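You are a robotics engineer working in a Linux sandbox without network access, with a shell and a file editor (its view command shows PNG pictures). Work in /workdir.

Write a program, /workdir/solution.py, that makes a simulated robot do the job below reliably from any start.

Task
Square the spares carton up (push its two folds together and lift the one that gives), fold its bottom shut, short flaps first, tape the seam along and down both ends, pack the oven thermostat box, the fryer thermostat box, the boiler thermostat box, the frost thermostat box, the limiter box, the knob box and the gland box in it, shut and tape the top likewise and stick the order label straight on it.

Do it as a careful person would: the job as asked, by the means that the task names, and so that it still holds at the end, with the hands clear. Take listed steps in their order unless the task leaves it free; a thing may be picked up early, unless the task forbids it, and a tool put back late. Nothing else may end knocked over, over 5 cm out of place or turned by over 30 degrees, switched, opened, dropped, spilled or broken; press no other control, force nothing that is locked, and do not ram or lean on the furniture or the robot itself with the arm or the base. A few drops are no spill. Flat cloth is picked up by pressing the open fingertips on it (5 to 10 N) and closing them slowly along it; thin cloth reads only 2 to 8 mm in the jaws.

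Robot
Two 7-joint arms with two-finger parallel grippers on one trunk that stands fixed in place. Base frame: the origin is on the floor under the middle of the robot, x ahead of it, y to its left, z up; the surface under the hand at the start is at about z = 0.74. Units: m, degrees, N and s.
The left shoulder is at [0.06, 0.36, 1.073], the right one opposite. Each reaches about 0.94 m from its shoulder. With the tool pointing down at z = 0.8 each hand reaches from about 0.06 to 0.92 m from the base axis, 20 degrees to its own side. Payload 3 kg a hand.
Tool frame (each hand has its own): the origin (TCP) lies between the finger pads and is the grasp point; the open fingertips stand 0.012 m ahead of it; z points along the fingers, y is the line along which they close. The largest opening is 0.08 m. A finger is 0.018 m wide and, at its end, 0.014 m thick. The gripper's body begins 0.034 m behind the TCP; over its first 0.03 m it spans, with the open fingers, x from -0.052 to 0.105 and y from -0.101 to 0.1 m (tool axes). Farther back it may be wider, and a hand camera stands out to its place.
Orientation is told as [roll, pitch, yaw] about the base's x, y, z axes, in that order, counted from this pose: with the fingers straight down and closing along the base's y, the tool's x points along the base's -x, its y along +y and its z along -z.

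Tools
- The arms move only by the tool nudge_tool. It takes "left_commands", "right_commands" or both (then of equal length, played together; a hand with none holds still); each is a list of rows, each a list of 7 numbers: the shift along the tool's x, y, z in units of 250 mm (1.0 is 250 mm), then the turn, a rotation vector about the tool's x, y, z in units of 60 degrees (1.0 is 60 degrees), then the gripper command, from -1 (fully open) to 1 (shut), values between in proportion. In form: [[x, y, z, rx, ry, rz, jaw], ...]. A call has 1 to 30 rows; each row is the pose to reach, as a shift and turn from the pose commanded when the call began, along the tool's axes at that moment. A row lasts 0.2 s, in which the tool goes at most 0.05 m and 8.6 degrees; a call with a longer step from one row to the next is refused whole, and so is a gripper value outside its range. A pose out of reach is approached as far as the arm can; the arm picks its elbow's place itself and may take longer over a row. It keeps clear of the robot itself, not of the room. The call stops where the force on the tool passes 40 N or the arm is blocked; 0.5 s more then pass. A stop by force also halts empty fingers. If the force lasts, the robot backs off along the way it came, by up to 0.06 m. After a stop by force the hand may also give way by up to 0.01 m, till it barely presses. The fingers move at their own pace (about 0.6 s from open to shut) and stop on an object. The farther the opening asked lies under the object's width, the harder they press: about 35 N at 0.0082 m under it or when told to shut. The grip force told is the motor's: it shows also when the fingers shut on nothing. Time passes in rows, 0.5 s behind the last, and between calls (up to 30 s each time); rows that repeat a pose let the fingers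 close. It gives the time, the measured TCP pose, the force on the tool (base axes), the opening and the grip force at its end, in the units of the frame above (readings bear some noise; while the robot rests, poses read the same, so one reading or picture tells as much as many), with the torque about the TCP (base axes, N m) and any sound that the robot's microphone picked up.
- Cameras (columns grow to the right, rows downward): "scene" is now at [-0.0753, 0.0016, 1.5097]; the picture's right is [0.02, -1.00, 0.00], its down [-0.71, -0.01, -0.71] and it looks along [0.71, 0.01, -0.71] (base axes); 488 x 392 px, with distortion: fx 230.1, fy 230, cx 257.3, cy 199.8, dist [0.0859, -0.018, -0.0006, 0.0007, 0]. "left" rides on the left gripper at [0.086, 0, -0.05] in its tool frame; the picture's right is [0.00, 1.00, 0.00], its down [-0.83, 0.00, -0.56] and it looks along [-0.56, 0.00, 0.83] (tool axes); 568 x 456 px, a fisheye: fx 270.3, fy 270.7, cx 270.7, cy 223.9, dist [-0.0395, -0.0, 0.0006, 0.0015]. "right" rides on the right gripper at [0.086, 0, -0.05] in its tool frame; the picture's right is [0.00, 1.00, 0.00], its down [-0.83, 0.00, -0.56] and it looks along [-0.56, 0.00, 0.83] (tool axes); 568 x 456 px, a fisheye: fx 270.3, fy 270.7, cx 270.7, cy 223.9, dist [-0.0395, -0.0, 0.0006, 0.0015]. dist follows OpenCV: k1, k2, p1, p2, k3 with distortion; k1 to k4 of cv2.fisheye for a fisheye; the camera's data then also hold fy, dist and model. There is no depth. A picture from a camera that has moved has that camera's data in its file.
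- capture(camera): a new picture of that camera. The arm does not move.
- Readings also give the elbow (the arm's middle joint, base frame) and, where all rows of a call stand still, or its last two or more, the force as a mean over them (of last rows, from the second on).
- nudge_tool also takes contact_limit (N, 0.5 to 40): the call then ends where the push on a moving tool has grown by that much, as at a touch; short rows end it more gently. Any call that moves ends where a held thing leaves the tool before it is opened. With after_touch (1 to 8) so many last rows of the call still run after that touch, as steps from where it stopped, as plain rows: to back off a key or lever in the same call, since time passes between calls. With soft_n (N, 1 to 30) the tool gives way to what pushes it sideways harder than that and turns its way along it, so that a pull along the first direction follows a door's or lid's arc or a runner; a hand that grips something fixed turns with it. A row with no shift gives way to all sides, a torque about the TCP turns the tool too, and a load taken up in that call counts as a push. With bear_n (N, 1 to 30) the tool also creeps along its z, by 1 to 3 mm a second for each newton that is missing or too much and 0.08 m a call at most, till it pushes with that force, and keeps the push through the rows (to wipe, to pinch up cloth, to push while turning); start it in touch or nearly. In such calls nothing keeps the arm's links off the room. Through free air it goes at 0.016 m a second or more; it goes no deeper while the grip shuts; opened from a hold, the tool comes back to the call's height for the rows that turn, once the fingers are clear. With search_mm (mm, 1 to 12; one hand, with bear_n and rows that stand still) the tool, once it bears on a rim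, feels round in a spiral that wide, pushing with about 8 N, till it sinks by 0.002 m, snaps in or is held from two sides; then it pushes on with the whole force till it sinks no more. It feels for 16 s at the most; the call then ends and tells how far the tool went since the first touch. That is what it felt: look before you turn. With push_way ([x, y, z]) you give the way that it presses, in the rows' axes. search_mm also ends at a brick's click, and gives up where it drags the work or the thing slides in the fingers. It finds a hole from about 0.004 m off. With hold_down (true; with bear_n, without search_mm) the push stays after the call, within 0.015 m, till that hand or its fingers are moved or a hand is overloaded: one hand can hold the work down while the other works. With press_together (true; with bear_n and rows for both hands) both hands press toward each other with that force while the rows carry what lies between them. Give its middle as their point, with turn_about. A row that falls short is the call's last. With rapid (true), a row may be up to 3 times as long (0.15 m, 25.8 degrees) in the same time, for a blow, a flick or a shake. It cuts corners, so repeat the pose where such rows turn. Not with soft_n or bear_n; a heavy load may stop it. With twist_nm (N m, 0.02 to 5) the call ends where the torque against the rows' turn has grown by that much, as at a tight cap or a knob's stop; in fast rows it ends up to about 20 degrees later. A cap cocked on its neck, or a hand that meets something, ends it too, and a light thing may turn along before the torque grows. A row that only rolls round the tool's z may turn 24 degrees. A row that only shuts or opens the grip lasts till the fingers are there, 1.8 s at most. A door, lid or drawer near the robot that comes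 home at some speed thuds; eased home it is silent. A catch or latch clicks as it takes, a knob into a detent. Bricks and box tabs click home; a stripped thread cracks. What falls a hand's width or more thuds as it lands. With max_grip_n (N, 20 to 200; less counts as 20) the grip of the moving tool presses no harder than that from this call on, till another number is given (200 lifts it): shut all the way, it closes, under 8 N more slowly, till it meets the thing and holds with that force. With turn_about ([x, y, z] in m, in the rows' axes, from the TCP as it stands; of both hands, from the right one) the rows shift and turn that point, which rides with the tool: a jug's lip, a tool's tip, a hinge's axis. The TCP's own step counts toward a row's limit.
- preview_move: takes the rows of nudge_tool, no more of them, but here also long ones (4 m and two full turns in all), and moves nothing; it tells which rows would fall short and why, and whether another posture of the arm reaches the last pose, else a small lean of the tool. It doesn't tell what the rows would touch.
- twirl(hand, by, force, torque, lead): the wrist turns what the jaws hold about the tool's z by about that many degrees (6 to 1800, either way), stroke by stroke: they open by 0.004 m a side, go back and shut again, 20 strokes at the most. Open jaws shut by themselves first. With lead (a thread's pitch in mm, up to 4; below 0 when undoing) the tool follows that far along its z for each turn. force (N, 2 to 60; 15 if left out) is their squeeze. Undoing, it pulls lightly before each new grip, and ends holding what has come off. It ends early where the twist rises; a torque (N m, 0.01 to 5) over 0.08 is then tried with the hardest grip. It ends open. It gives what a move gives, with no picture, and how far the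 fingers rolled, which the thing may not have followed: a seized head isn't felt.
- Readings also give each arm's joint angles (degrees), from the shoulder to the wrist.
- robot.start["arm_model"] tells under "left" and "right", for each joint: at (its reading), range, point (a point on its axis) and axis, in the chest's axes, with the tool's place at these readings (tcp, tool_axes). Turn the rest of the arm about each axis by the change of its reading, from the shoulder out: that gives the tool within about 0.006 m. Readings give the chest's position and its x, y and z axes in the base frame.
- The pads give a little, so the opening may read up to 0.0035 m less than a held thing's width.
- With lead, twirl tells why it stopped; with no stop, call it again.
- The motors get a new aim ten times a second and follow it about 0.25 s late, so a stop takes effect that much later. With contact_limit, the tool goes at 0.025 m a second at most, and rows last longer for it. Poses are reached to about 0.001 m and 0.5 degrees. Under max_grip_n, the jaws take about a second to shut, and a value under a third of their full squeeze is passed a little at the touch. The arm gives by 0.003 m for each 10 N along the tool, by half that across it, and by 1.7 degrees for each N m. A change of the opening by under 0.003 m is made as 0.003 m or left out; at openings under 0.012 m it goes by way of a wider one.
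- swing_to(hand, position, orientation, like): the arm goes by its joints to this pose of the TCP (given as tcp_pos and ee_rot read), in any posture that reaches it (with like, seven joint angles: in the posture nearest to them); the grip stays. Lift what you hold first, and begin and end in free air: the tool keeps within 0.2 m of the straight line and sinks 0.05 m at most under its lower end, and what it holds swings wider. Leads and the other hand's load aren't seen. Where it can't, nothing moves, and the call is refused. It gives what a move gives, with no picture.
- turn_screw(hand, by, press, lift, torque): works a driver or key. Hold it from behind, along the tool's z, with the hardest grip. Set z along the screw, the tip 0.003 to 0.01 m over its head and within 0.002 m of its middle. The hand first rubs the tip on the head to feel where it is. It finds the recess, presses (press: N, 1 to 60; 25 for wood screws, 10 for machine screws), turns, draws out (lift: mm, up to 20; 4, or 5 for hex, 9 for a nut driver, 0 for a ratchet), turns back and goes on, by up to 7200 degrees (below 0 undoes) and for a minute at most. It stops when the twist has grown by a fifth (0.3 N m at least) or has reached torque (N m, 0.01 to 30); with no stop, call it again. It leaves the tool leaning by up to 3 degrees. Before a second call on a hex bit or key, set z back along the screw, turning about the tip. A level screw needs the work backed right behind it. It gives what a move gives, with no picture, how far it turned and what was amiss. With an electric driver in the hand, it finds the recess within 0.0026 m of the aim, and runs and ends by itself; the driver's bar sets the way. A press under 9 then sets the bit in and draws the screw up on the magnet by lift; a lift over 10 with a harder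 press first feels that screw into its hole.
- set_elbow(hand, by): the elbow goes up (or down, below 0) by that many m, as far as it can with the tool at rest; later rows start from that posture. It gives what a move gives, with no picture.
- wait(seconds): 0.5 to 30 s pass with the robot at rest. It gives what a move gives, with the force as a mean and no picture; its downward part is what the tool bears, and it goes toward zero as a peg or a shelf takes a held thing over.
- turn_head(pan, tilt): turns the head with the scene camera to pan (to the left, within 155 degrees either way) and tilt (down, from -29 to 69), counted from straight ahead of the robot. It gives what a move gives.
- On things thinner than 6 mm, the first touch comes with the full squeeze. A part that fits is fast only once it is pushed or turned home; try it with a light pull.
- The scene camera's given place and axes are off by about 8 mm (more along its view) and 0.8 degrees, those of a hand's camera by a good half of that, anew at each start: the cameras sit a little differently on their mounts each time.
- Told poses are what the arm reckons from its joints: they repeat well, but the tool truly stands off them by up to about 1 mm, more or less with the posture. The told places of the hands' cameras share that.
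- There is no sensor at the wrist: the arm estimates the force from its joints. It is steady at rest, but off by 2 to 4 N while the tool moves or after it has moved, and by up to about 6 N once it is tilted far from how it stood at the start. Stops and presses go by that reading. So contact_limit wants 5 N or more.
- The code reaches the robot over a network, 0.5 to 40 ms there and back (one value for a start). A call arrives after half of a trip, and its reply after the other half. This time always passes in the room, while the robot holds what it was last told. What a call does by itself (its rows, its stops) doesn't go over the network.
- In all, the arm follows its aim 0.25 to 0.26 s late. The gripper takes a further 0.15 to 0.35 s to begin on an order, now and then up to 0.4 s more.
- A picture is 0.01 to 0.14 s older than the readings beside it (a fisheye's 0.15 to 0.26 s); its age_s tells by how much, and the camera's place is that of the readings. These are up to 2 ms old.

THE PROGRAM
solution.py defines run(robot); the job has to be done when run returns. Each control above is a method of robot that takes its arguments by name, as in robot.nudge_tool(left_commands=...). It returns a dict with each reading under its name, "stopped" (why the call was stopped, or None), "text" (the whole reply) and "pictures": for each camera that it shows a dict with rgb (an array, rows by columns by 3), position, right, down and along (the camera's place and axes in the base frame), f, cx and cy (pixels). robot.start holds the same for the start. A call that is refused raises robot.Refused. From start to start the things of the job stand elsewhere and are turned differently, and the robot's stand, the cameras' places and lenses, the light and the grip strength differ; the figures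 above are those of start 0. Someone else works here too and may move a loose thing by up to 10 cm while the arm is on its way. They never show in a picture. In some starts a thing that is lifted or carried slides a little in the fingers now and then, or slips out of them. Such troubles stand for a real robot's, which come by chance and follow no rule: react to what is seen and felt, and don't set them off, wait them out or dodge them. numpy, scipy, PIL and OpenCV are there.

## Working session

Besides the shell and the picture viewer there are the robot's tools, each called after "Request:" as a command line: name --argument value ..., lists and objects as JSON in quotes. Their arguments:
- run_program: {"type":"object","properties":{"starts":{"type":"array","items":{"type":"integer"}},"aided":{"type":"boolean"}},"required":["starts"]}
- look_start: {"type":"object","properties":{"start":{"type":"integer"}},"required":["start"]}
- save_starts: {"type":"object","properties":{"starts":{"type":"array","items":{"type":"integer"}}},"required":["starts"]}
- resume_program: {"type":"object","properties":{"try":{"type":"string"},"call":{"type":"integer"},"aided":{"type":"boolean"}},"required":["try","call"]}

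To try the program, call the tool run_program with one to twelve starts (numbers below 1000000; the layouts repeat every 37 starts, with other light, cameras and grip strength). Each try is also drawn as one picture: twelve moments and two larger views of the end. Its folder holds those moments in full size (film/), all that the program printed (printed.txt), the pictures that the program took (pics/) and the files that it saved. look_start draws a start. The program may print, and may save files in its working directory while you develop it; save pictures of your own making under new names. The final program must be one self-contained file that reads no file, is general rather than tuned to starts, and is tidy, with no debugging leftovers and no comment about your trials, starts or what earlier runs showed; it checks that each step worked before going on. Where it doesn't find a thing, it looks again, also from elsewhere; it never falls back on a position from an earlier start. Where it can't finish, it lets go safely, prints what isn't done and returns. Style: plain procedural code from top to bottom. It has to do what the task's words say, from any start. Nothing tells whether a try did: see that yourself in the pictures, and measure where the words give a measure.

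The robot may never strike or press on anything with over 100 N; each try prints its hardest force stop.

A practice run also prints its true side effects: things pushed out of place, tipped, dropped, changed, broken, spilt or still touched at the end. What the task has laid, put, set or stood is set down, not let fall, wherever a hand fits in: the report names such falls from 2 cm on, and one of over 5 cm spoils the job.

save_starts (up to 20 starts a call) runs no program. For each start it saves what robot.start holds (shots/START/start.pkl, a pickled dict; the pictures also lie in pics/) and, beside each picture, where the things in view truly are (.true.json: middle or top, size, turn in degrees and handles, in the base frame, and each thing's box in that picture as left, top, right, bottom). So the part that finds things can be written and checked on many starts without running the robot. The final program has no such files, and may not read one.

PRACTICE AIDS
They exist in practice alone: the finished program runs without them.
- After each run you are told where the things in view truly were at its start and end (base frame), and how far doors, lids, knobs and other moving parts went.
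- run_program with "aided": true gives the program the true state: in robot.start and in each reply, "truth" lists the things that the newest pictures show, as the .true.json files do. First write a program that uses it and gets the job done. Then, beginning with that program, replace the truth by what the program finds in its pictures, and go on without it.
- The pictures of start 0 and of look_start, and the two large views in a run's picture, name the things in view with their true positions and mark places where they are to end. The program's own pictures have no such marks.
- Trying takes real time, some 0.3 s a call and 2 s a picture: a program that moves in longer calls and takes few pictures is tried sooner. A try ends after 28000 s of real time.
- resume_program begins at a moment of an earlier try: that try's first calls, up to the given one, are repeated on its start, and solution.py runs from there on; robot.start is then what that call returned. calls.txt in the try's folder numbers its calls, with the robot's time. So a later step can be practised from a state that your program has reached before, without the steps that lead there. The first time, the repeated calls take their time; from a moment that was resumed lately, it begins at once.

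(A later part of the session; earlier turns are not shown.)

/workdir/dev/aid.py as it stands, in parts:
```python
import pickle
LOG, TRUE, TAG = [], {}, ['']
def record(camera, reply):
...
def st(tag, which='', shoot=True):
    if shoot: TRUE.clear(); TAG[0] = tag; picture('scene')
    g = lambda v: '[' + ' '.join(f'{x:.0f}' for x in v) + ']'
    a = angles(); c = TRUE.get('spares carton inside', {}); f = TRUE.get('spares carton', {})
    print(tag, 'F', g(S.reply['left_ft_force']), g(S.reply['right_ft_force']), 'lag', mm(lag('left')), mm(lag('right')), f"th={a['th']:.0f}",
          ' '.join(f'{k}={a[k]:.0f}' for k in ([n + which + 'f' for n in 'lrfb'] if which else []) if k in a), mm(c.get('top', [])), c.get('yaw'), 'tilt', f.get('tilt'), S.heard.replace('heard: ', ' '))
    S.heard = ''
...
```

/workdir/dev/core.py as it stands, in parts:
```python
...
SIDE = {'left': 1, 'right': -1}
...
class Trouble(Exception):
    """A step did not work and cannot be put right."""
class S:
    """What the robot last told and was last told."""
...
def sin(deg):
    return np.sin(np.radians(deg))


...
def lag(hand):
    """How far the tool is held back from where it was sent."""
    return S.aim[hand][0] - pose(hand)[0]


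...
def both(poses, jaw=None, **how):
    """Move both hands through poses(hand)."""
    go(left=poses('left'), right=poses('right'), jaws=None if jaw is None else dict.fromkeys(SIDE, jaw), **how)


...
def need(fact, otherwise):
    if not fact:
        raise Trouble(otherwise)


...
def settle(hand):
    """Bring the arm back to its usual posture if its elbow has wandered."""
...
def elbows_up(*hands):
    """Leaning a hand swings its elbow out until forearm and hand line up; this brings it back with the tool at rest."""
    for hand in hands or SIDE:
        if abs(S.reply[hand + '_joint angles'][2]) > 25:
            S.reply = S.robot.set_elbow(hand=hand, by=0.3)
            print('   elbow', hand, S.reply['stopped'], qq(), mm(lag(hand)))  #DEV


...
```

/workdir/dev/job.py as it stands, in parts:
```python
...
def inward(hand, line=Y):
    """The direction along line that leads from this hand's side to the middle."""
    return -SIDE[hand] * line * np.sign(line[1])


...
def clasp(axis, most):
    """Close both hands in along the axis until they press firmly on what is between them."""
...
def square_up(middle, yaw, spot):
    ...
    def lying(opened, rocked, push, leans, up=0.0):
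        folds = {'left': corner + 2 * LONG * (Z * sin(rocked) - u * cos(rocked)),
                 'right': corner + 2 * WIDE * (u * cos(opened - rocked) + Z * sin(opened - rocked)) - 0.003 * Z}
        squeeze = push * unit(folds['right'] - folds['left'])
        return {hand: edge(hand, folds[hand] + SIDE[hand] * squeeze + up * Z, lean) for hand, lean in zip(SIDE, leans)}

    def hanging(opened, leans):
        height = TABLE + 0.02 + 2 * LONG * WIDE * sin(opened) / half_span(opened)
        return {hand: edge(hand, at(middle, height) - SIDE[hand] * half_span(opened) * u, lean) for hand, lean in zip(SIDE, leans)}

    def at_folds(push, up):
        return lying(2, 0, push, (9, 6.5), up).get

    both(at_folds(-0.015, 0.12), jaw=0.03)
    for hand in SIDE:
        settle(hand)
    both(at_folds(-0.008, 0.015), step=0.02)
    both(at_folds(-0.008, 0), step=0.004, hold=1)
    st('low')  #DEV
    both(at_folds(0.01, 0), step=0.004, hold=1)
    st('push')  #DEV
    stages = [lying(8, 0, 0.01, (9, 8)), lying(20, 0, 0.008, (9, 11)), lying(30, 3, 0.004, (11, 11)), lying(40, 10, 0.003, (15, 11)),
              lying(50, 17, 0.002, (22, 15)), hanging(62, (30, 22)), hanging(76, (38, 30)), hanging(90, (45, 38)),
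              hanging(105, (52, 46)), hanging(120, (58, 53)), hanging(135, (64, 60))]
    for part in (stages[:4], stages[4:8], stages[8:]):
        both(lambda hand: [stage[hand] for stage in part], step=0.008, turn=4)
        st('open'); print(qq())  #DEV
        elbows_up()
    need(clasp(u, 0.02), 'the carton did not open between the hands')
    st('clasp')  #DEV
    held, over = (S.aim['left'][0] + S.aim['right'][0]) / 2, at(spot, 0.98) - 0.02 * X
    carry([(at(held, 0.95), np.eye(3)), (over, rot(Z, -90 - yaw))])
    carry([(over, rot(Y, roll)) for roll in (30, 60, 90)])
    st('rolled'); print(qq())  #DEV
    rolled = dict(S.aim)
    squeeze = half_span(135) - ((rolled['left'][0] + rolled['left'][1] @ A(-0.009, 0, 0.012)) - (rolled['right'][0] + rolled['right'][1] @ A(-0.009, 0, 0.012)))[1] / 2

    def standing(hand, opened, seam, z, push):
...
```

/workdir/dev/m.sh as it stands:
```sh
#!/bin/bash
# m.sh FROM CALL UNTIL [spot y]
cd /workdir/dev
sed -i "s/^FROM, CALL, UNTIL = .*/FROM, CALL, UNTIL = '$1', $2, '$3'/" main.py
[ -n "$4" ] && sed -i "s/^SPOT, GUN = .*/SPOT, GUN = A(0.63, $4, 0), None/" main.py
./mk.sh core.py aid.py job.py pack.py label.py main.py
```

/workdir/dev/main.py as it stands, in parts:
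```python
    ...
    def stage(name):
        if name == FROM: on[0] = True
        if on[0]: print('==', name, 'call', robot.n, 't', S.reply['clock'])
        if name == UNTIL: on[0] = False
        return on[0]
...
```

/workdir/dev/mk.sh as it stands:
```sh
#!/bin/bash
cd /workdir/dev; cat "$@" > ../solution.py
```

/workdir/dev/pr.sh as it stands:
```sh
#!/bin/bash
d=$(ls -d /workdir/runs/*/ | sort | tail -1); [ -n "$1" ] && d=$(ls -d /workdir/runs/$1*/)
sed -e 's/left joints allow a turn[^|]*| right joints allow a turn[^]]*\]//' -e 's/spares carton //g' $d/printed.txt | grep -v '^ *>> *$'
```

Request:
resume_program --try "066_start5" --call 17 --aided true

```text
start 5: the program ran to its end; ended at 171 s after 145 calls; force stops 0; side effects: sp carton back is still touched; sp gun is still touched; picture: runs/069_start5/film.png
truly, at the start (base frame, m): spares carton middle [0.635, 0.07, 0.742], turned -90.0 degrees; oven thermostat box middle [0.53, 0.245, 0.76], turned -113.0 degrees; spares carton inside top [0.59, 0.07, 0.828], turned -90.0 degrees; fryer thermostat box middle [0.645, 0.265, 0.76], turned -93.0 degrees; boiler thermostat box middle [0.841, 0.105, 0.76], turned 126.0 degrees; frost thermostat box middle [0.593, 0.42, 0.76], turned 90.0 degrees; limiter box middle [0.909, 0.337, 0.758], turned 97.0 degrees; knob box middle [0.897, 0.27, 0.761], turned -177.0 degrees; gland box middle [0.822, 0.192, 0.755], turned 82.0 degrees; order label middle [0.675, -0.485, 0.815], turned -90.0 degrees; spares carton back bottom flap middle [0.541, -0.1, 0.752], turned to 0.0 degrees (shut 90.0, open 0.0); spares carton back wall middle [0.635, -0.1, 0.752], turned to 178.0 degrees (shut 90.0, open 0.0); spares carton front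 bottom flap middle [0.541, 0.07, 0.742], turned to 0.0 degrees (shut 90.0, open 0.0); spares carton back top flap middle [0.729, -0.1, 0.752], turned to 0.0 degrees (shut 90.0, open 0.0); red tape gun middle [0.654, -0.325, 0.769], turned 0.0 degrees; spares carton left bottom flap middle [0.545, 0.105, 0.749], turned to 0.0 degrees (shut 90.0, open 0.0)
truly, at the end (base frame, m): oven thermostat box middle [0.53, 0.245, 0.76], turned -113.0 degrees; spares carton inside top [0.591, 0.025, 0.832], turned -90.0 degrees; fryer thermostat box middle [0.645, 0.265, 0.76], turned -93.0 degrees; boiler thermostat box middle [0.7, 0.481, 0.76], turned 0.0 degrees; frost thermostat box middle [0.593, 0.42, 0.76], turned 90.0 degrees; limiter box middle [0.909, 0.337, 0.758], turned 97.0 degrees; knob box middle [0.897, 0.27, 0.761], turned -177.0 degrees; gland box middle [0.822, 0.192, 0.755], turned 82.0 degrees; order label middle [0.675, -0.485, 0.815], turned -90.0 degrees; red tape gun middle [0.655, -0.331, 0.769], turned 0.0 degrees; spares carton right wall middle [0.636, -0.178, 0.743], turned to 2.0 degrees (shut 90.0, open 0.0); spares carton left wall middle [0.635, 0.062, 0.753], turned to 2.0 degrees (shut 90.0, open 0.0); spares carton right bottom flap middle [0.546, -0.178, 0.743], turned to 0.0 degrees (shut 90.0, open 0.0); spares carton back wall middle [0.636, -0.143, 0.75], turned to 178.0 degrees (shut 90.0, open 0.0); spares carton left bottom flap middle [0.545, 0.062, 0.752], turned to 0.1 degrees (shut 90.0, open 0.0); spares carton back bottom flap middle [0.542, -0.143, 0.75], turned to 0.0 degrees (shut 90.0, open 0.0)
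truly, parts that move: spares carton back bottom flap turns from 90 (shut) to 0 (open) degrees: 0 at the start, 0 to 0 on the way, 0 at the end; spares carton back wall turns from 90 (shut) to 0 (open) degrees: 178 at the start, 173.5 to 178 on the way, 178 at the end; spares carton front bottom flap turns from 90 (shut) to 0 (open) degrees: 0 at the start, 0 to 0 on the way, 0 at the end; spares carton back top flap turns from 90 (shut) to 0 (open) degrees: 0 at the start, 0 to 0 on the way, 0 at the end; spares carton left bottom flap turns from 90 (shut) to 0 (open) degrees: 0 at the start, 0 to 0.1 on the way, 0.1 at the end; spares carton left wall turns from 90 (shut) to 0 (open) degrees: 2 at the start, 2 to 6.6 on the way, 2 at the end; spares carton right wall turns from 90 (shut) to 0 (open) degrees: 2 at the start, 2 to 6.6 on the way, 2 at the end; spares carton right bottom flap turns from 90 (shut) to 0 (open) degrees: -0 at the start, -0.1 to -0 on the way, 0 at the end
6 0.001 6.5 0.0055 fz 6 -1 P6:2.0/4 P12:2.0/4 P18:2.0/4 P24:2.0/4 P29:6.6/0
6 0.001 6.5 0.0075 fz 5 -1 P6:2.0/3 P11:5.4/0
6 0.001 6.5 0.0095 fz 6 -1 P6:2.0/4 P12:5.8/0
9 0.0045 6.5 0.0055 fz 1 -0 P4:2.0/4 P12:2.0/4 P18:2.0/4 P24:6.4/0
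9 0.0045 6.5 0.0075 fz 1 0 P6:2.0/3 P12:5.3/0
9 0.0045 6.5 0.0095 fz 1 -0 P8:2.0/4 P14:6.0/0
13 0.0035 6.5 0.0055 fz 6 -0 P6:2.0/4 P11:2.0/4 P17:2.0/4 P24:2.0/4 P30:2.0/4
13 0.0035 6.5 0.0075 fz 4 0 P7:2.0/3 P13:5.6/0
13 0.0035 6.5 0.0095 fz 8 -1 P6:2.0/4 P12:6.3/0
10 0.0025 3 0.0055 fz 7 -0 P8:2.0/2 P13:4.1/0 P19:4.0/0 P26:3.9/0 P31:3.9/0
10 0.0025 3 0.0075 fz 7 -1 P1:2.0/0 P-0:2.0/0 P0:2.0/0 P0:2.0/0 P1:2.0/0
10 0.0025 3 0.0095 fz 8 -0 P-0:2.0/0 P0:2.0/0 P-0:2.0/0 P-0:2.0/0 P0:2.0/0
```

```bash
cd /workdir/dev; python3 - <<'E'
s=open('job.py').read()
a=s.index("    def at_folds(push, up):"); b=s.index("    need(clasp(u, 0.02)")
s=s[:a]+'''    def at_folds(push, up):
        return lying(2, 0, push, (9, 6.5), up).get

    def through(*stages, step=0.008):
        both(lambda hand: [stage[hand] for stage in stages], step=step, turn=4, hold=1)
        st('open')  #DEV
        return sum(lag(hand) @ inward(hand, u) for hand in SIDE)

    both(at_folds(-0.015, 0.12), jaw=0.03)
    for hand in SIDE:
        settle(hand)
    both(at_folds(-0.008, 0.015), step=0.02)
    both(at_folds(-0.008, 0), step=0.004, hold=1)
    need(through(lying(2, 0, 0.004, (9, 6.5)), step=0.003) > 0.003, 'the fingertips missed the folds')
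    through(lying(6.5, 0, 0.004, (9, 6.5)), lying(6.5, 0, 0.008, (9, 6.5)), lying(8, 0, 0.011, (9, 7)), step=0.002)
    strain = through(lying(13, 0, 0.009, (9, 9)), lying(20, 0, 0.007, (9, 11)), lying(32, 2, 0.004, (11, 11)), step=0.005)
    print(strain)  #DEV
    if strain > 0.015:
        through(lying(20, 0, -0.001, (9, 11)), lying(2, 0, 0.001, (9, 6.5)))
        raise Trouble('the fold did not give')
    through(lying(40, 10, 0.003, (15, 11)), lying(50, 17, 0.002, (22, 15)), hanging(62, (30, 22)))
    elbows_up()
    through(hanging(76, (38, 30)), hanging(90, (45, 38)))
    elbows_up()
    through(hanging(105, (52, 46)), hanging(120, (58, 53)), hanging(135, (64, 60)))
    elbows_up()
'''+s[b:]
s=s.replace("Z * sin(opened - rocked)) - 0.003 * Z}","Z * sin(opened - rocked)) - 0.002 * Z}")
open('job.py','w').write(s)
s=open('aid.py').read()
s=s.replace("""    print(tag, 'F', g(S.reply['left_ft_force'])""","""    if QUIET and tag not in LOUD: S.heard = ''; return
    print(tag, 'F', g(S.reply['left_ft_force'])""").replace("LOG, TRUE, TAG = [], {}, ['']","LOG, TRUE, TAG, QUIET, LOUD = [], {}, [''], False, ('end',)")
open('aid.py','w').write(s)
E
sed -i 's/^\(.*\); print(qq())  #DEV$/\1  #DEV/; /^ *print(qq())  #DEV$/d' job.py; ./m.sh square 17 end -0.032
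```

```text
(no output)
```

Request:
resume_program --try "066_start5" --call 17 --aided true

```text
start 5: the program ran to its end; ended at 487 s after 253 calls; force stops 0; side effects: sp frost is still touched; sp carton right top is still touched; picture: runs/070_start5/film.png
truly, at the start (base frame, m): spares carton middle [0.635, 0.07, 0.742], turned -90.0 degrees; oven thermostat box middle [0.53, 0.245, 0.76], turned -113.0 degrees; spares carton inside top [0.59, 0.07, 0.828], turned -90.0 degrees; fryer thermostat box middle [0.645, 0.265, 0.76], turned -93.0 degrees; boiler thermostat box middle [0.841, 0.105, 0.76], turned 126.0 degrees; frost thermostat box middle [0.593, 0.42, 0.76], turned 90.0 degrees; limiter box middle [0.909, 0.337, 0.758], turned 97.0 degrees; knob box middle [0.897, 0.27, 0.761], turned -177.0 degrees; gland box middle [0.822, 0.192, 0.755], turned 82.0 degrees; order label middle [0.675, -0.485, 0.815], turned -90.0 degrees; spares carton back bottom flap middle [0.541, -0.1, 0.752], turned to 0.0 degrees (shut 90.0, open 0.0); spares carton back wall middle [0.635, -0.1, 0.752], turned to 178.0 degrees (shut 90.0, open 0.0); spares carton front bottom flap middle [0.541, 0.07, 0.742], turned to 0.0 degrees (shut 90.0, open 0.0); spares carton back top flap middle [0.729, -0.1, 0.752], turned to 0.0 degrees (shut 90.0, open 0.0); red tape gun middle [0.654, -0.325, 0.769], turned 0.0 degrees; spares carton left bottom flap middle [0.545, 0.105, 0.749], turned to 0.0 degrees (shut 90.0, open 0.0)
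truly, at the end (base frame, m): spares carton middle [0.728, -0.074, 0.792], turned -90.0 degrees; oven thermostat box middle [0.685, -0.155, 0.773], turned 92.0 degrees; spares carton inside top [0.641, -0.074, 0.748], turned -90.0 degrees; fryer thermostat box middle [0.683, 0.011, 0.767], turned -106.0 degrees; boiler thermostat box middle [0.597, -0.164, 0.767], turned -97.0 degrees; frost thermostat box middle [0.599, -0.032, 0.769], turned -88.0 degrees; limiter box middle [0.909, 0.337, 0.758], turned 97.0 degrees; knob box middle [0.897, 0.27, 0.761], turned -177.0 degrees; gland box middle [0.822, 0.192, 0.755], turned 82.0 degrees; order label middle [0.675, -0.485, 0.815], turned -90.0 degrees; spares carton right bottom flap middle [0.642, -0.153, 0.745], turned to 89.7 degrees (shut 90.0, open 0.0); spares carton back bottom flap middle [0.597, -0.075, 0.742], turned to 90.0 degrees (shut 90.0, open 0.0); spares carton back wall middle [0.554, -0.075, 0.792], turned to 90.1 degrees (shut 90.0, open 0.0); spares carton right wall middle [0.642, -0.196, 0.792], turned to 89.9 degrees (shut 90.0, open 0.0); spares carton front bottom flap middle [0.685, -0.074, 0.742], turned to 90.0 degrees (shut 90.0, open 0.0); spares carton back top flap middle [0.548, -0.075, 0.886], turned to -8.1 degrees (shut 90.0, open 0.0)
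truly, parts that move: spares carton back bottom flap turns from 90 (shut) to 0 (open) degrees: 0 at the start, 0 to 90.3 on the way, 90 at the end; spares carton back wall turns from 90 (shut) to 0 (open) degrees: 178 at the start, 45 to 178 on the way, 90.1 at the end; spares carton front bottom flap turns from 90 (shut) to 0 (open) degrees: 0 at the start, 0 to 90.3 on the way, 90 at the end; spares carton back top flap turns from 90 (shut) to 0 (open) degrees: 0 at the start, -25.2 to 0.9 on the way, -8.1 at the end; spares carton left bottom flap turns from 90 (shut) to 0 (open) degrees: 0 at the start, 0 to 99.3 on the way, 89.7 at the end; spares carton left wall turns from 90 (shut) to 0 (open) degrees: 2 at the start, 2 to 135 on the way, 89.9 at the end; spares carton right wall turns from 90 (shut) to 0 (open) degrees: 2 at the start, 2 to 135 on the way, 89.9 at the end; spares carton right bottom flap turns from 90 (shut) to 0 (open) degrees: -0 at the start, -0 to 97.8 on the way, 89.7 at the end
46 748] -91.0 tilt 90 
0.0511 qL[ 17  52  24  88 -27  45 -128] qR[-35 27 17 109 62 90 44]
pushed F [0 -0 3] [-4 1 -2] lag [-0 -0 -2] [0 -1 -0] th=90  [643 -46 748] -91.0 tilt 90 
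pushed F [-2 3 3] [-3 1 -2] lag [-1 -1 -2] [0 -1 -0] th=90  [641 -76 748] -89.0 tilt 90 
   packed boiler thermostat 238
   ove[686 -157 773]91/90 fry[682 9 767]75/0 boi[597 -166 767]83/0
   gripped frost thermostat 0.0511 17.5 qL[ -8 29  2 131 -2 20 -6] qR[-35 27 17 109 62 90 44] 458.6
   carton [641 -77 0] -89.0 89.9
   held frost thermostat box [-14 0 12] 0
set F [-1 -1 -0] [-2 1 -2] lag [-0 -0 -0] [0 -1 -0] th=90  [641 -76 748] -89.0 tilt 90 
0.0511 qL[ 17  52  24  89 -27  45 -127] qR[-35 27 17 109 62 90 44]
stopped in row 7 (left hand): the arm was blocked (hand on something outside); the commanded pose is now the measured one 477.5 [619 -111 798]
   TILTED frost thermostat {'name': 'frost thermostat box', 'centre': [0.599, -0.032, 0.769], 'size': [0.052, 0.074, 0.04], 'yaw': -88.0, 'tilt': 13, 'foot_top_z': [0.744, 0.794]}
   MOVED frost thermostat [6 -452 0] 2
the frost thermostat box cannot be reached 479.2 [619 -112 799]
   TILTED frost thermostat {'name': 'frost thermostat box', 'centre': [0.599, -0.032, 0.769], 'size': [0.052, 0.074, 0.04], 'yaw': -88.0, 'tilt': 13, 'foot_top_z': [0.744, 0.794]}
the frost thermostat box cannot be reached 480.7 [619 -112 799]
   TILTED frost thermostat {'name': 'frost thermostat box', 'centre': [0.599, -0.032, 0.769], 'size': [0.052, 0.074, 0.04], 'yaw': -88.0, 'tilt': 13, 'foot_top_z': [0.743, 0.794]}
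the frost thermostat box cannot be reached 482.2 [619 -112 799]
   TILTED frost thermostat {'name': 'frost thermostat box', 'centre': [0.599, -0.032, 0.769], 'size': [0.052, 0.074, 0.04], 'yaw': -88.0, 'tilt': 13, 'foot_top_z': [0.743, 0.794]}
the frost thermostat box cannot be reached 483.6 [619 -112 799]
   TILTED frost thermostat {'name': 'frost thermostat box', 'centre': [0.599, -0.032, 0.769], 'size': [0.052, 0.074, 0.04], 'yaw': -88.0, 'tilt': 13, 'foot_top_z': [0.743, 0.795]}
the frost thermostat box cannot be reached 485.1 [619 -112 799]
   TILTED frost thermostat {'name': 'frost thermostat box', 'centre': [0.599, -0.032, 0.769], 'size': [0.052, 0.074, 0.04], 'yaw': -88.0, 'tilt': 13, 'foot_top_z': [0.743, 0.795]}
TROUBLE the frost thermostat box could not be picked up qL[ 11  55  32  90 -21  31 -133] qR[-35 27 17 109 62 90 44]
end F [-1 -3 4] [-3 1 -2] lag [0 1 -0] [0 -1 -0] th=90 rbf=90 fbf=90 bbf=90 [641 -74 748] -90.0 tilt 90
```

```bash
cd /workdir/dev; ./pr.sh 070 | grep -v -e TILTED -e "cannot be" | cut -c1-170 | sed 's/ tilt 90 *$//; s/ qR\[.*\]//'
```

```text
== square call 17 t 38.1
open F [-0 4 2] [-1 -5 0] lag [-0 -4 1] [-0 3 -0] th=2  [591 71 828] -90.0 tilt None 
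open F [-1 20 1] [-0 -21 0] lag [-0 -11 2] [-1 9 -0] th=7  [590 71 829] -90.0 tilt None 
open F [-3 6 -3] [0 -8 1] lag [0 -5 2] [-1 3 -1] th=31  [590 68 833] -90.0 tilt 2 
0.008128528321394712
open F [-1 -0 -2] [-1 -2 -0] lag [0 -2 2] [0 -0 0] th=61  [589 19 887] -90.0 tilt 25 
   elbow left None qL[  2  24  12 122  44  36 -113]
open F [-3 1 -2] [-2 -2 -2] lag [-0 -1 1] [-1 0 -1] th=90  [589 -14 898] -90.0 tilt 35 
open F [-2 1 -1] [-4 -4 -2] lag [-1 -3 1] [-0 1 -0] th=135  [590 -74 902] -90.0 tilt 46 
clasp F [-1 8 0] [-3 -9 -2] lag [-2 -6 2] [-1 5 0] th=135  [591 -74 901] -90.0 tilt 46 
rolled F [-3 7 -2] [-6 -10 -3] lag [-2 -7 3] [-1 5 0] th=135  [587 -90 1004] -136.0
down F [-7 9 -1] [-1 -10 -2] lag [-0 -6 3] [-3 6 0] th=135  [629 -96 921] -113.0
0.00399999999999999
eased F [-2 -2 -2] [-6 0 -2] lag [1 -1 2] [0 -1 0] th=102 ltf=0 [624 -49 921] -93.0
== shorts call 47 t 88.9
   carton [623 -31 0] -93.0 102.4
creased F [-2 -3 5] [-4 0 4] lag [0 0 -1] [0 -1 -3] th=90 lbf=99 rbf=98 fbf=0 bbf=0 [622 -30 921] -93.0
== trap call 53 t 99.5
   carton [622 -30 0] -93.0 89.7
held F [-3 3 7] [-4 -4 4] lag [-1 -3 -1] [-0 1 -3] th=90 lbf=99 rbf=97 fbf=0 [623 -29 921] -93.0
curled F [-4 1 16] [-7 -2 13] lag [-1 -1 -4] [0 -1 -6] th=90 lbf=88 rbf=88 fbf=64 bbf=0 [633 -30 921] -93.0
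curled F [-3 -1 10] [-7 -2 11] lag [-1 -1 -4] [-0 -1 -5] th=90 lbf=93 rbf=88 fbf=69 bbf=0 [634 -30 921] -93.0
curled F [-4 -3 8] [-4 -1 6] lag [-0 -1 -3] [0 -0 -4] th=90 lbf=96 rbf=95 fbf=72 bbf=0 [634 -30 921] -93.0
curled F [-3 -1 13] [-4 0 11] lag [-1 -0 -4] [-1 -0 -5] th=90 lbf=90 rbf=90 fbf=90 bbf=0 [627 -30 921] -93.0
trapped F [-3 -2 -2] [-3 0 -2] lag [0 -1 1] [1 -0 -0] th=90 lbf=87 rbf=86 fbf=43 bbf=0 [637 -31 921] -93.0
   carton [637 -32 0] -93.0 89.6
held F [-2 0 7] [-4 1 4] lag [-0 -1 -1] [0 -1 -2] th=90 lbf=99 rbf=98 bbf=0 [637 -31 921] -93.0
curled F [-2 1 11] [-4 -2 11] lag [-1 -1 -3] [-1 1 -5] th=90 lbf=88 rbf=88 fbf=42 bbf=67 [633 -32 921] -93.0
curled F [-2 -0 10] [-3 -3 10] lag [-1 -1 -3] [-1 1 -5] th=90 lbf=95 rbf=89 fbf=42 bbf=73 [633 -31 921] -93.0
curled F [-2 -1 11] [-5 -1 6] lag [-1 -1 -3] [0 -0 -4] th=90 lbf=96 rbf=96 fbf=42 bbf=74 [633 -32 921] -93.0
curled F [-5 -2 10] [-5 1 9] lag [-1 -0 -4] [-0 -1 -5] th=90 lbf=90 rbf=90 fbf=42 bbf=90 [633 -32 921] -93.0
trapped F [-2 -1 -2] [-5 -0 -2] lag [-0 -0 1] [0 -1 0] th=90 lbf=87 rbf=87 fbf=42 bbf=45 [622 -31 921] -93.0
== turn1 call 83 t 148.4
   carton [622 -31 0] -93.0 89.8
turned F [-2 -2 -2] [-3 -0 -1] lag [0 -1 1] [1 -1 -0] th=90 lbf=87 rbf=87 fbf=42 bbf=44 [631 -31 921] 0.0 tilt None 
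== tape1 call 90 t 164.2
   carton [631 -31 0] 0.0 89.9
tent F [-3 -1 14] [0 -0 -3] lag [-1 -0 -6] [1 -0 0] th=90 lbf=90 fbf=90 bbf=90 [631 -30 921] 0.0 tilt None 
far F [-4 -0 14] [1 0 -6] lag [-1 0 -6] [-1 -0 -1] th=90  [631 -30 921] 0.0 tilt None 
0.0226
begun F [-4 -1 15] [-3 2 9] lag [-1 0 -6] [0 -1 -7] th=90 lbf=90 fbf=90 bbf=90 [631 -31 921] 0.0 tilt None  rip, rip, rip rip, rip
0.0218
top F [-2 -1 19] [-2 2 11] lag [-1 -0 -6] [-0 -1 -7] th=90  [631 -30 921] 0.0 tilt None  rip, rip, rip
near F [-2 -1 18] [-12 0 -7] lag [-1 -0 -6] [3 -1 -0] th=90  [636 -30 921] 1.0 tilt None  rip rip
0.0218 0
taped F [-1 -2 -2] [-5 0 -6] lag [-0 -1 2] [-0 -1 -0] th=90 lbf=90 rbf=90 fbf=90 bbf=90 [639 -29 921] 1.0 tilt None  snap
== flip call 130 t 262.6
   carton [639 -29 0] 1.0 89.9
clasp F [-3 8 -0] [-4 -10 -2] lag [-2 -7 2] [-1 5 0] th=90  [640 -28 921] 1.0 tilt None 
0.08100000000000002
lifted F [-2 12 -4] [-3 -14 -3] lag [-2 -8 2] [-1 7 1] th=90  [631 -32 1020] 0.0 tilt None 
over F [-3 12 -2] [-3 -14 -3] lag [-2 -8 2] [-2 7 0] th=90  [633 -33 891] 180.0 tilt 91 
down F [-1 12 7] [-6 -14 8] lag [-2 -9 0] [-2 7 -3] th=90  [633 -32 748] 180.0
flipped F [-3 -1 -2] [-4 1 -3] lag [0 -1 1] [-0 -1 -0] th=90 ftf=0 btf=1 [633 -31 748] 180.0
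== splay call 150 t 297.1
   carton [633 -31 0] 180.0 89.9
splayed F [-1 -7 2] [2 5 3] lag [0 2 -0] [1 -4 -2] th=90 ltf=0 rtf=-0 ftf=-24 btf=-25 [633 -30 748] -180.0
splayed F [-3 -2 0] [2 -0 -0] lag [-0 -1 1] [-0 -1 -0] th=90 ltf=0 rtf=-0 ftf=-8 btf=-9 [633 -30 748] -180.0
== turn2 call 159 t 320.6
   carton [633 -30 0] -180.0 89.9
turned F [-2 -3 -0] [-3 1 -1] lag [-0 -1 1] [0 -1 -0] th=90 ltf=0 rtf=-0 [635 -31 748] -90.0
== pack call 166 t 335.7
   settle left [-25. -10.  38. 139.   7.  49. -15.] [ 13.  -8.  -0. 139.  -0.  49. -10.]
   gripped oven thermostat 0.0511 18.5 qL[ 12 24  1 141 -2 15 -8] 349.6
   carton [634 -30 0] -90.0 89.9
   held oven thermostat box [-14 0 12] 0
set F [-2 -1 -1] [-4 -0 -2] lag [-0 0 0] [0 -1 -0] th=90  [635 -31 748] -90.0
0.0511 qL[30 54 5 79 -6 47 37]
pushed F [-2 1 1] [-3 -0 -1] lag [-0 -0 -1] [0 -1 -0] th=90  [635 -38 748] -90.0
pushed F [-1 -2 0] [-3 -0 -1] lag [0 -0 -1] [0 -1 -0] th=90  [638 -84 748] -93.0
   packed oven thermostat 192
   ove[679 -152 767]97/0
   gripped fryer thermostat 0.0511 17.1 qL[ 9 34  0 119  0 26  7] 384.5
   carton [637 -83 0] -92.0 89.9
   held fryer thermostat box [-14 0 12] 0
set F [-2 -2 0] [-4 1 -2] lag [-0 0 -0] [0 -1 -0] th=90  [638 -82 748] -92.0
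0.0511 qL[30 57 6 74 -7 50 36]
pushed F [-1 -5 1] [-4 0 -1] lag [-0 1 -1] [0 -1 -0] th=90  [642 -85 748] -92.0
pushed F [-0 -2 1] [-4 0 -1] lag [-0 -0 -1] [0 -1 -0] th=90  [643 -46 748] -91.0
   packed fryer thermostat 215
   ove[685 -128 773]88/90 fry[687 38 767]72/0
   gripped boiler thermostat 0.0511 19.3 qL[-16 44  5 101 -6 35 -98] 420.2
   carton [643 -47 0] -91.0 89.9
   held boiler thermostat box [-15 -0 12] 0
set F [-0 -1 0] [-5 0 -2] lag [0 -0 -0] [0 -1 -0] th=90  [643 -46 748] -91.0
0.0511 qL[ 17  52  24  88 -27  45 -128]
pushed F [0 -0 3] [-4 1 -2] lag [-0 -0 -2] [0 -1 -0] th=90  [643 -46 748] -91.0
pushed F [-2 3 3] [-3 1 -2] lag [-1 -1 -2] [0 -1 -0] th=90  [641 -76 748] -89.0
   packed boiler thermostat 238
   ove[686 -157 773]91/90 fry[682 9 767]75/0 boi[597 -166 767]83/0
   gripped frost thermostat 0.0511 17.5 qL[ -8 29  2 131 -2 20 -6] 458.6
   carton [641 -77 0] -89.0 89.9
   held frost thermostat box [-14 0 12] 0
set F [-1 -1 -0] [-2 1 -2] lag [-0 -0 -0] [0 -1 -0] th=90  [641 -76 748] -89.0
0.0511 qL[ 17  52  24  89 -27  45 -127]
stopped in row 7 (left hand): the arm was blocked (hand on something outside); the commanded pose is now the measured one 477.5 [619 -111 798]
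   MOVED frost thermostat [6 -452 0] 2
TROUBLE the frost thermostat box could not be picked up qL[ 11  55  32  90 -21  31 -133]
end F [-1 -3 4] [-3 1 -2] lag [0 1 -0] [0 -1 -0] th=90 rbf=90 fbf=90 bbf=90 [641 -74 748] -90.0
```

```bash
cd /workdir/dev; ls; wc -l core.py aid.py job.py pack.py label.py main.py; cat m.sh; cat core.py
```

```text
aid.py
base.py
cam.py
core.py
e1.py
e2.py
e3.py
e4.py
e5.py
e6.py
e7.py
e8.py
e9.py
g1.py
g2.py
g3.py
g4.py
gofl.py
gunlib.py
job.py
k1.py
k2.py
k3.py
k4.py
kin.py
l1.py
l2.py
label.py
lp.py
m.sh
m2.py
m3.py
main.py
mk.sh
mont.py
off.py
offl.py
p1.py
p2.py
p3.py
pack.py
pr.sh
q1.py
s1.py
s2.py
s3.py
s4.py
s5.py
sq.py
t1.py
t2.py
t3.py
t4.py
v1.py
  222 core.py
   75 aid.py
  297 job.py
  212 pack.py
   59 label.py
   50 main.py
  915 total
#!/bin/bash
# m.sh FROM CALL UNTIL [spot y]
cd /workdir/dev
sed -i "s/^FROM, CALL, UNTIL = .*/FROM, CALL, UNTIL = '$1', $2, '$3'/" main.py
[ -n "$4" ] && sed -i "s/^SPOT, GUN = .*/SPOT, GUN = A(0.63, $4, 0), None/" main.py
./mk.sh core.py aid.py job.py pack.py label.py main.py
from collections import namedtuple
from itertools import islice, product

import cv2
import numpy as np
from scipy.optimize import least_squares
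from scipy.spatial.transform import Rotation as Rot

X, Y, Z = np.eye(3)
DOWN = np.diag([-1.0, 1.0, -1.0])  # tool axes with the fingers down, closing along y
SIDE = {'left': 1, 'right': -1}
TABLE = 0.74


class Trouble(Exception):
    """A step did not work and cannot be put right."""


class S:
    """What the robot last told and was last told."""
    robot = reply = None
    aim, jaw, heard = {}, {}, ''


# ---------------------------------------------------------------- geometry

def A(*v):
    return np.array(v, float)


def unit(v):
    return np.asarray(v, float) / np.linalg.norm(v)


def sin(deg):
    return np.sin(np.radians(deg))


def cos(deg):
    return np.cos(np.radians(deg))


def way(azimuth):
    return A(cos(azimuth), sin(azimuth), 0)


def azimuth(v):
    return np.degrees(np.arctan2(v[1], v[0]))


def near(angle, ref, period=360):
    """The equivalent of angle that lies nearest to ref."""
    return ref + (angle - ref + period / 2) % period - period / 2


def rot(axis, deg):
    return Rot.from_rotvec(unit(axis) * np.radians(deg)).as_matrix()


def at(p, z):
    return A(p[0], p[1], z)


def upright(yaw):
    """Tool axes with the fingers straight down; the camera looks toward this azimuth."""
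    return rot(Z, yaw) @ DOWN


def leaning(inward, lean):
    """Tool axes with the fingers lean degrees from straight down toward inward, camera on top."""
    z, x = inward * sin(lean) - Z * cos(lean), inward * cos(lean) + Z * sin(lean)
    return np.column_stack([x, np.cross(z, x), z])


def touching(point, R, across=0.009, along=0.0):
    """The pose that puts an edge or corner of the fingertips on point."""
    return point - R @ A(across, along, 0.012), R


def split(hand, R):
    """Tilt (a rotation vector) and twist (degrees, within the wrist's range) of a hand."""
    axis = np.cross(-Z, R[:, 2])
    size = np.linalg.norm(axis)
    tilt = axis / size * np.arctan2(size, -R[2, 2]) if size > 1e-9 else np.zeros(3)
    twist = azimuth((Rot.from_rotvec(-tilt).as_matrix() @ R @ DOWN)[:, 0])
    return tilt, near(twist, -SIDE[hand] * (55 if R[2, 2] < -0.52 else 20))


# ---------------------------------------------------------------- arms

def pose(hand):
    turn = Rot.from_euler('xyz', S.reply[hand + '_ee_rot'], degrees=True).as_matrix()
    return A(*S.reply[hand + '_tcp_pos']), turn @ DOWN


def lag(hand):
    """How far the tool is held back from where it was sent."""
    return S.aim[hand][0] - pose(hand)[0]


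def opening(hand):
    return S.reply[hand + '_opening']


def begin(robot):
    S.robot, S.reply = robot, robot.start
    for hand in SIDE:
        S.aim[hand], S.jaw[hand] = pose(hand), opening(hand)


def play(paths, jaws=None, **options):
    """Run a list of poses (and an opening, or a list of them) per hand."""
    count = len(next(iter(paths.values())))
    widths = {hand: np.broadcast_to((jaws or {}).get(hand, S.jaw[hand]), count) for hand in paths}
    wide = any(Rot.from_matrix(S.aim[hand][1].T @ R).magnitude() > 2.6 for hand in paths for _, R in paths[hand])
    size = 20 if wide else 30
    for first in range(0, count, size):
        part, rows = slice(first, first + size), {}
        for hand, path in paths.items():
            p0, R0 = S.aim[hand]
            rows[hand + '_commands'] = [
                [*(R0.T @ (p - p0) / 0.25).tolist(), *(Rot.from_matrix(R0.T @ R).as_rotvec(degrees=True) / 60).tolist(),
                 float(np.clip(1 - width / 0.04, -1, 1))] for (p, R), width in zip(path[part], widths[hand][part])]
            S.jaw[hand] = widths[hand][part][-1]
        S.reply = S.robot.nudge_tool(**rows, **options)
        lines = S.reply['text'].split('\n')
        S.heard += ''.join(line for line in lines if line.startswith('heard'))
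        halt = S.reply['stopped'] or ('a pose is out of reach' if 'hand out of reach' in S.reply['text'] else None)
        for hand, path in paths.items():
            S.aim[hand] = pose(hand) if halt else path[part][-1]
        need(not halt, halt)


def go(step=0.04, turn=8, jaws=None, hold=0, options=None, **targets):
    """Move one or both hands through a pose or a list of poses, by step m and turn degrees a row."""
    targets = {hand: t if isinstance(t, list) else [t] for hand, t in targets.items()}
    paths = {hand: [S.aim[hand]] for hand in targets}
    for leg in zip(*targets.values()):
        legs, rows = {}, 1
        for hand, (p1, R1) in zip(targets, leg):
            p0, R0 = paths[hand][-1]
            (t0, w0), (t1, w1) = split(hand, R0), split(hand, R1)
            legs[hand] = np.r_[p0, t0, w0], np.r_[p1, t1, w1]
            rows = max(rows, np.linalg.norm(p1 - p0) / step, (np.degrees(np.linalg.norm(t1 - t0)) + abs(w1 - w0)) / turn)
        for hand, (a, b) in legs.items():
            for v in np.linspace(a, b, int(np.ceil(rows - 1e-6)) + 1)[1:]:
                paths[hand].append((v[:3], Rot.from_rotvec(v[3:6]).as_matrix() @ upright(v[6])))
    play({hand: path[1:] + path[-1:] * hold for hand, path in paths.items()}, jaws, **(options or {}))


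def both(poses, jaw=None, **how):
    """Move both hands through poses(hand)."""
    go(left=poses('left'), right=poses('right'), jaws=None if jaw is None else dict.fromkeys(SIDE, jaw), **how)


def shifted(hand, by):
    return S.aim[hand][0] + by, S.aim[hand][1]


def shift(hand, by, **how):
    go(**{hand: shifted(hand, by)}, **how)


def grip(hand, width, rows=3, **options):
    play({hand: [S.aim[hand]] * rows}, {hand: width}, **options)


def need(fact, otherwise):
    if not fact:
        raise Trouble(otherwise)


def reach(hand, joints):
    """The tool's pose at these joint angles."""
    model = S.robot.start['arm_model'][hand]
    turns = Rot.from_rotvec(np.radians(joints - A(*model['at']))[:, None] * np.array(model['axis'])).as_matrix()
    R, p = np.eye(3), np.zeros(3)
    for turn, point in zip(turns, np.array(model['point'])):
        R, p = R @ turn, p + R @ (point - turn @ point)
    return R @ model['tcp'] + p + S.robot.start['chest position'], R @ np.array(model['tool_axes']).T


def posture(hand, p, R):
    """Joint angles for a pose with the elbow up and clear of the joints' ends, or None."""
    low, high = np.array(S.robot.start['arm_model'][hand]['range']).T
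    side, (tilt, twist) = SIDE[hand], split(hand, R)
    bearing = -side * azimuth(p - A(0.06, side * 0.36, 0))
    guess = A(bearing, 25, 0, 110, -side * np.degrees(tilt[0]), 55, bearing + side * twist)

    def error(q):
        p1, R1 = reach(hand, q)
        cramped = np.maximum(0, 20 - np.minimum(q - low, high - q))
        return np.r_[1000 * (p - p1), 300 * Rot.from_matrix(R @ R1.T).as_rotvec(), 0.01 * q[2], 0.03 * cramped]

    found = least_squares(error, np.clip(guess, low + 4, high - 4), bounds=(low + 3, high - 3), max_nfev=40)
    return found.x if np.linalg.norm(found.fun[:6]) < 1 else None


def settle(hand):
    """Bring the arm back to its usual posture if its elbow has wandered."""
    p, R = S.aim[hand]
    joints = posture(hand, p, R)
    if joints is not None and np.abs(joints - S.reply[hand + '_joint angles']).max() > 35:
        print('   settle', hand, np.round(S.reply[hand + '_joint angles']), np.round(joints))  #DEV
        S.reply = S.robot.swing_to(hand=hand, position=p.tolist(), like=joints.tolist(),
                                   orientation=Rot.from_matrix(R @ DOWN).as_euler('xyz', degrees=True).tolist())
        S.aim[hand] = pose(hand) if S.reply['stopped'] else (p, R)


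def elbows_up(*hands):
    """Leaning a hand swings its elbow out until forearm and hand line up; this brings it back with the tool at rest."""
    for hand in hands or SIDE:
        if abs(S.reply[hand + '_joint angles'][2]) > 25:
            S.reply = S.robot.set_elbow(hand=hand, by=0.3)
            print('   elbow', hand, S.reply['stopped'], qq(), mm(lag(hand)))  #DEV


def picture(camera):
    reply = S.robot.capture(camera=camera)
    record(camera, reply)  #DEV
    return reply['pictures'][camera]
```

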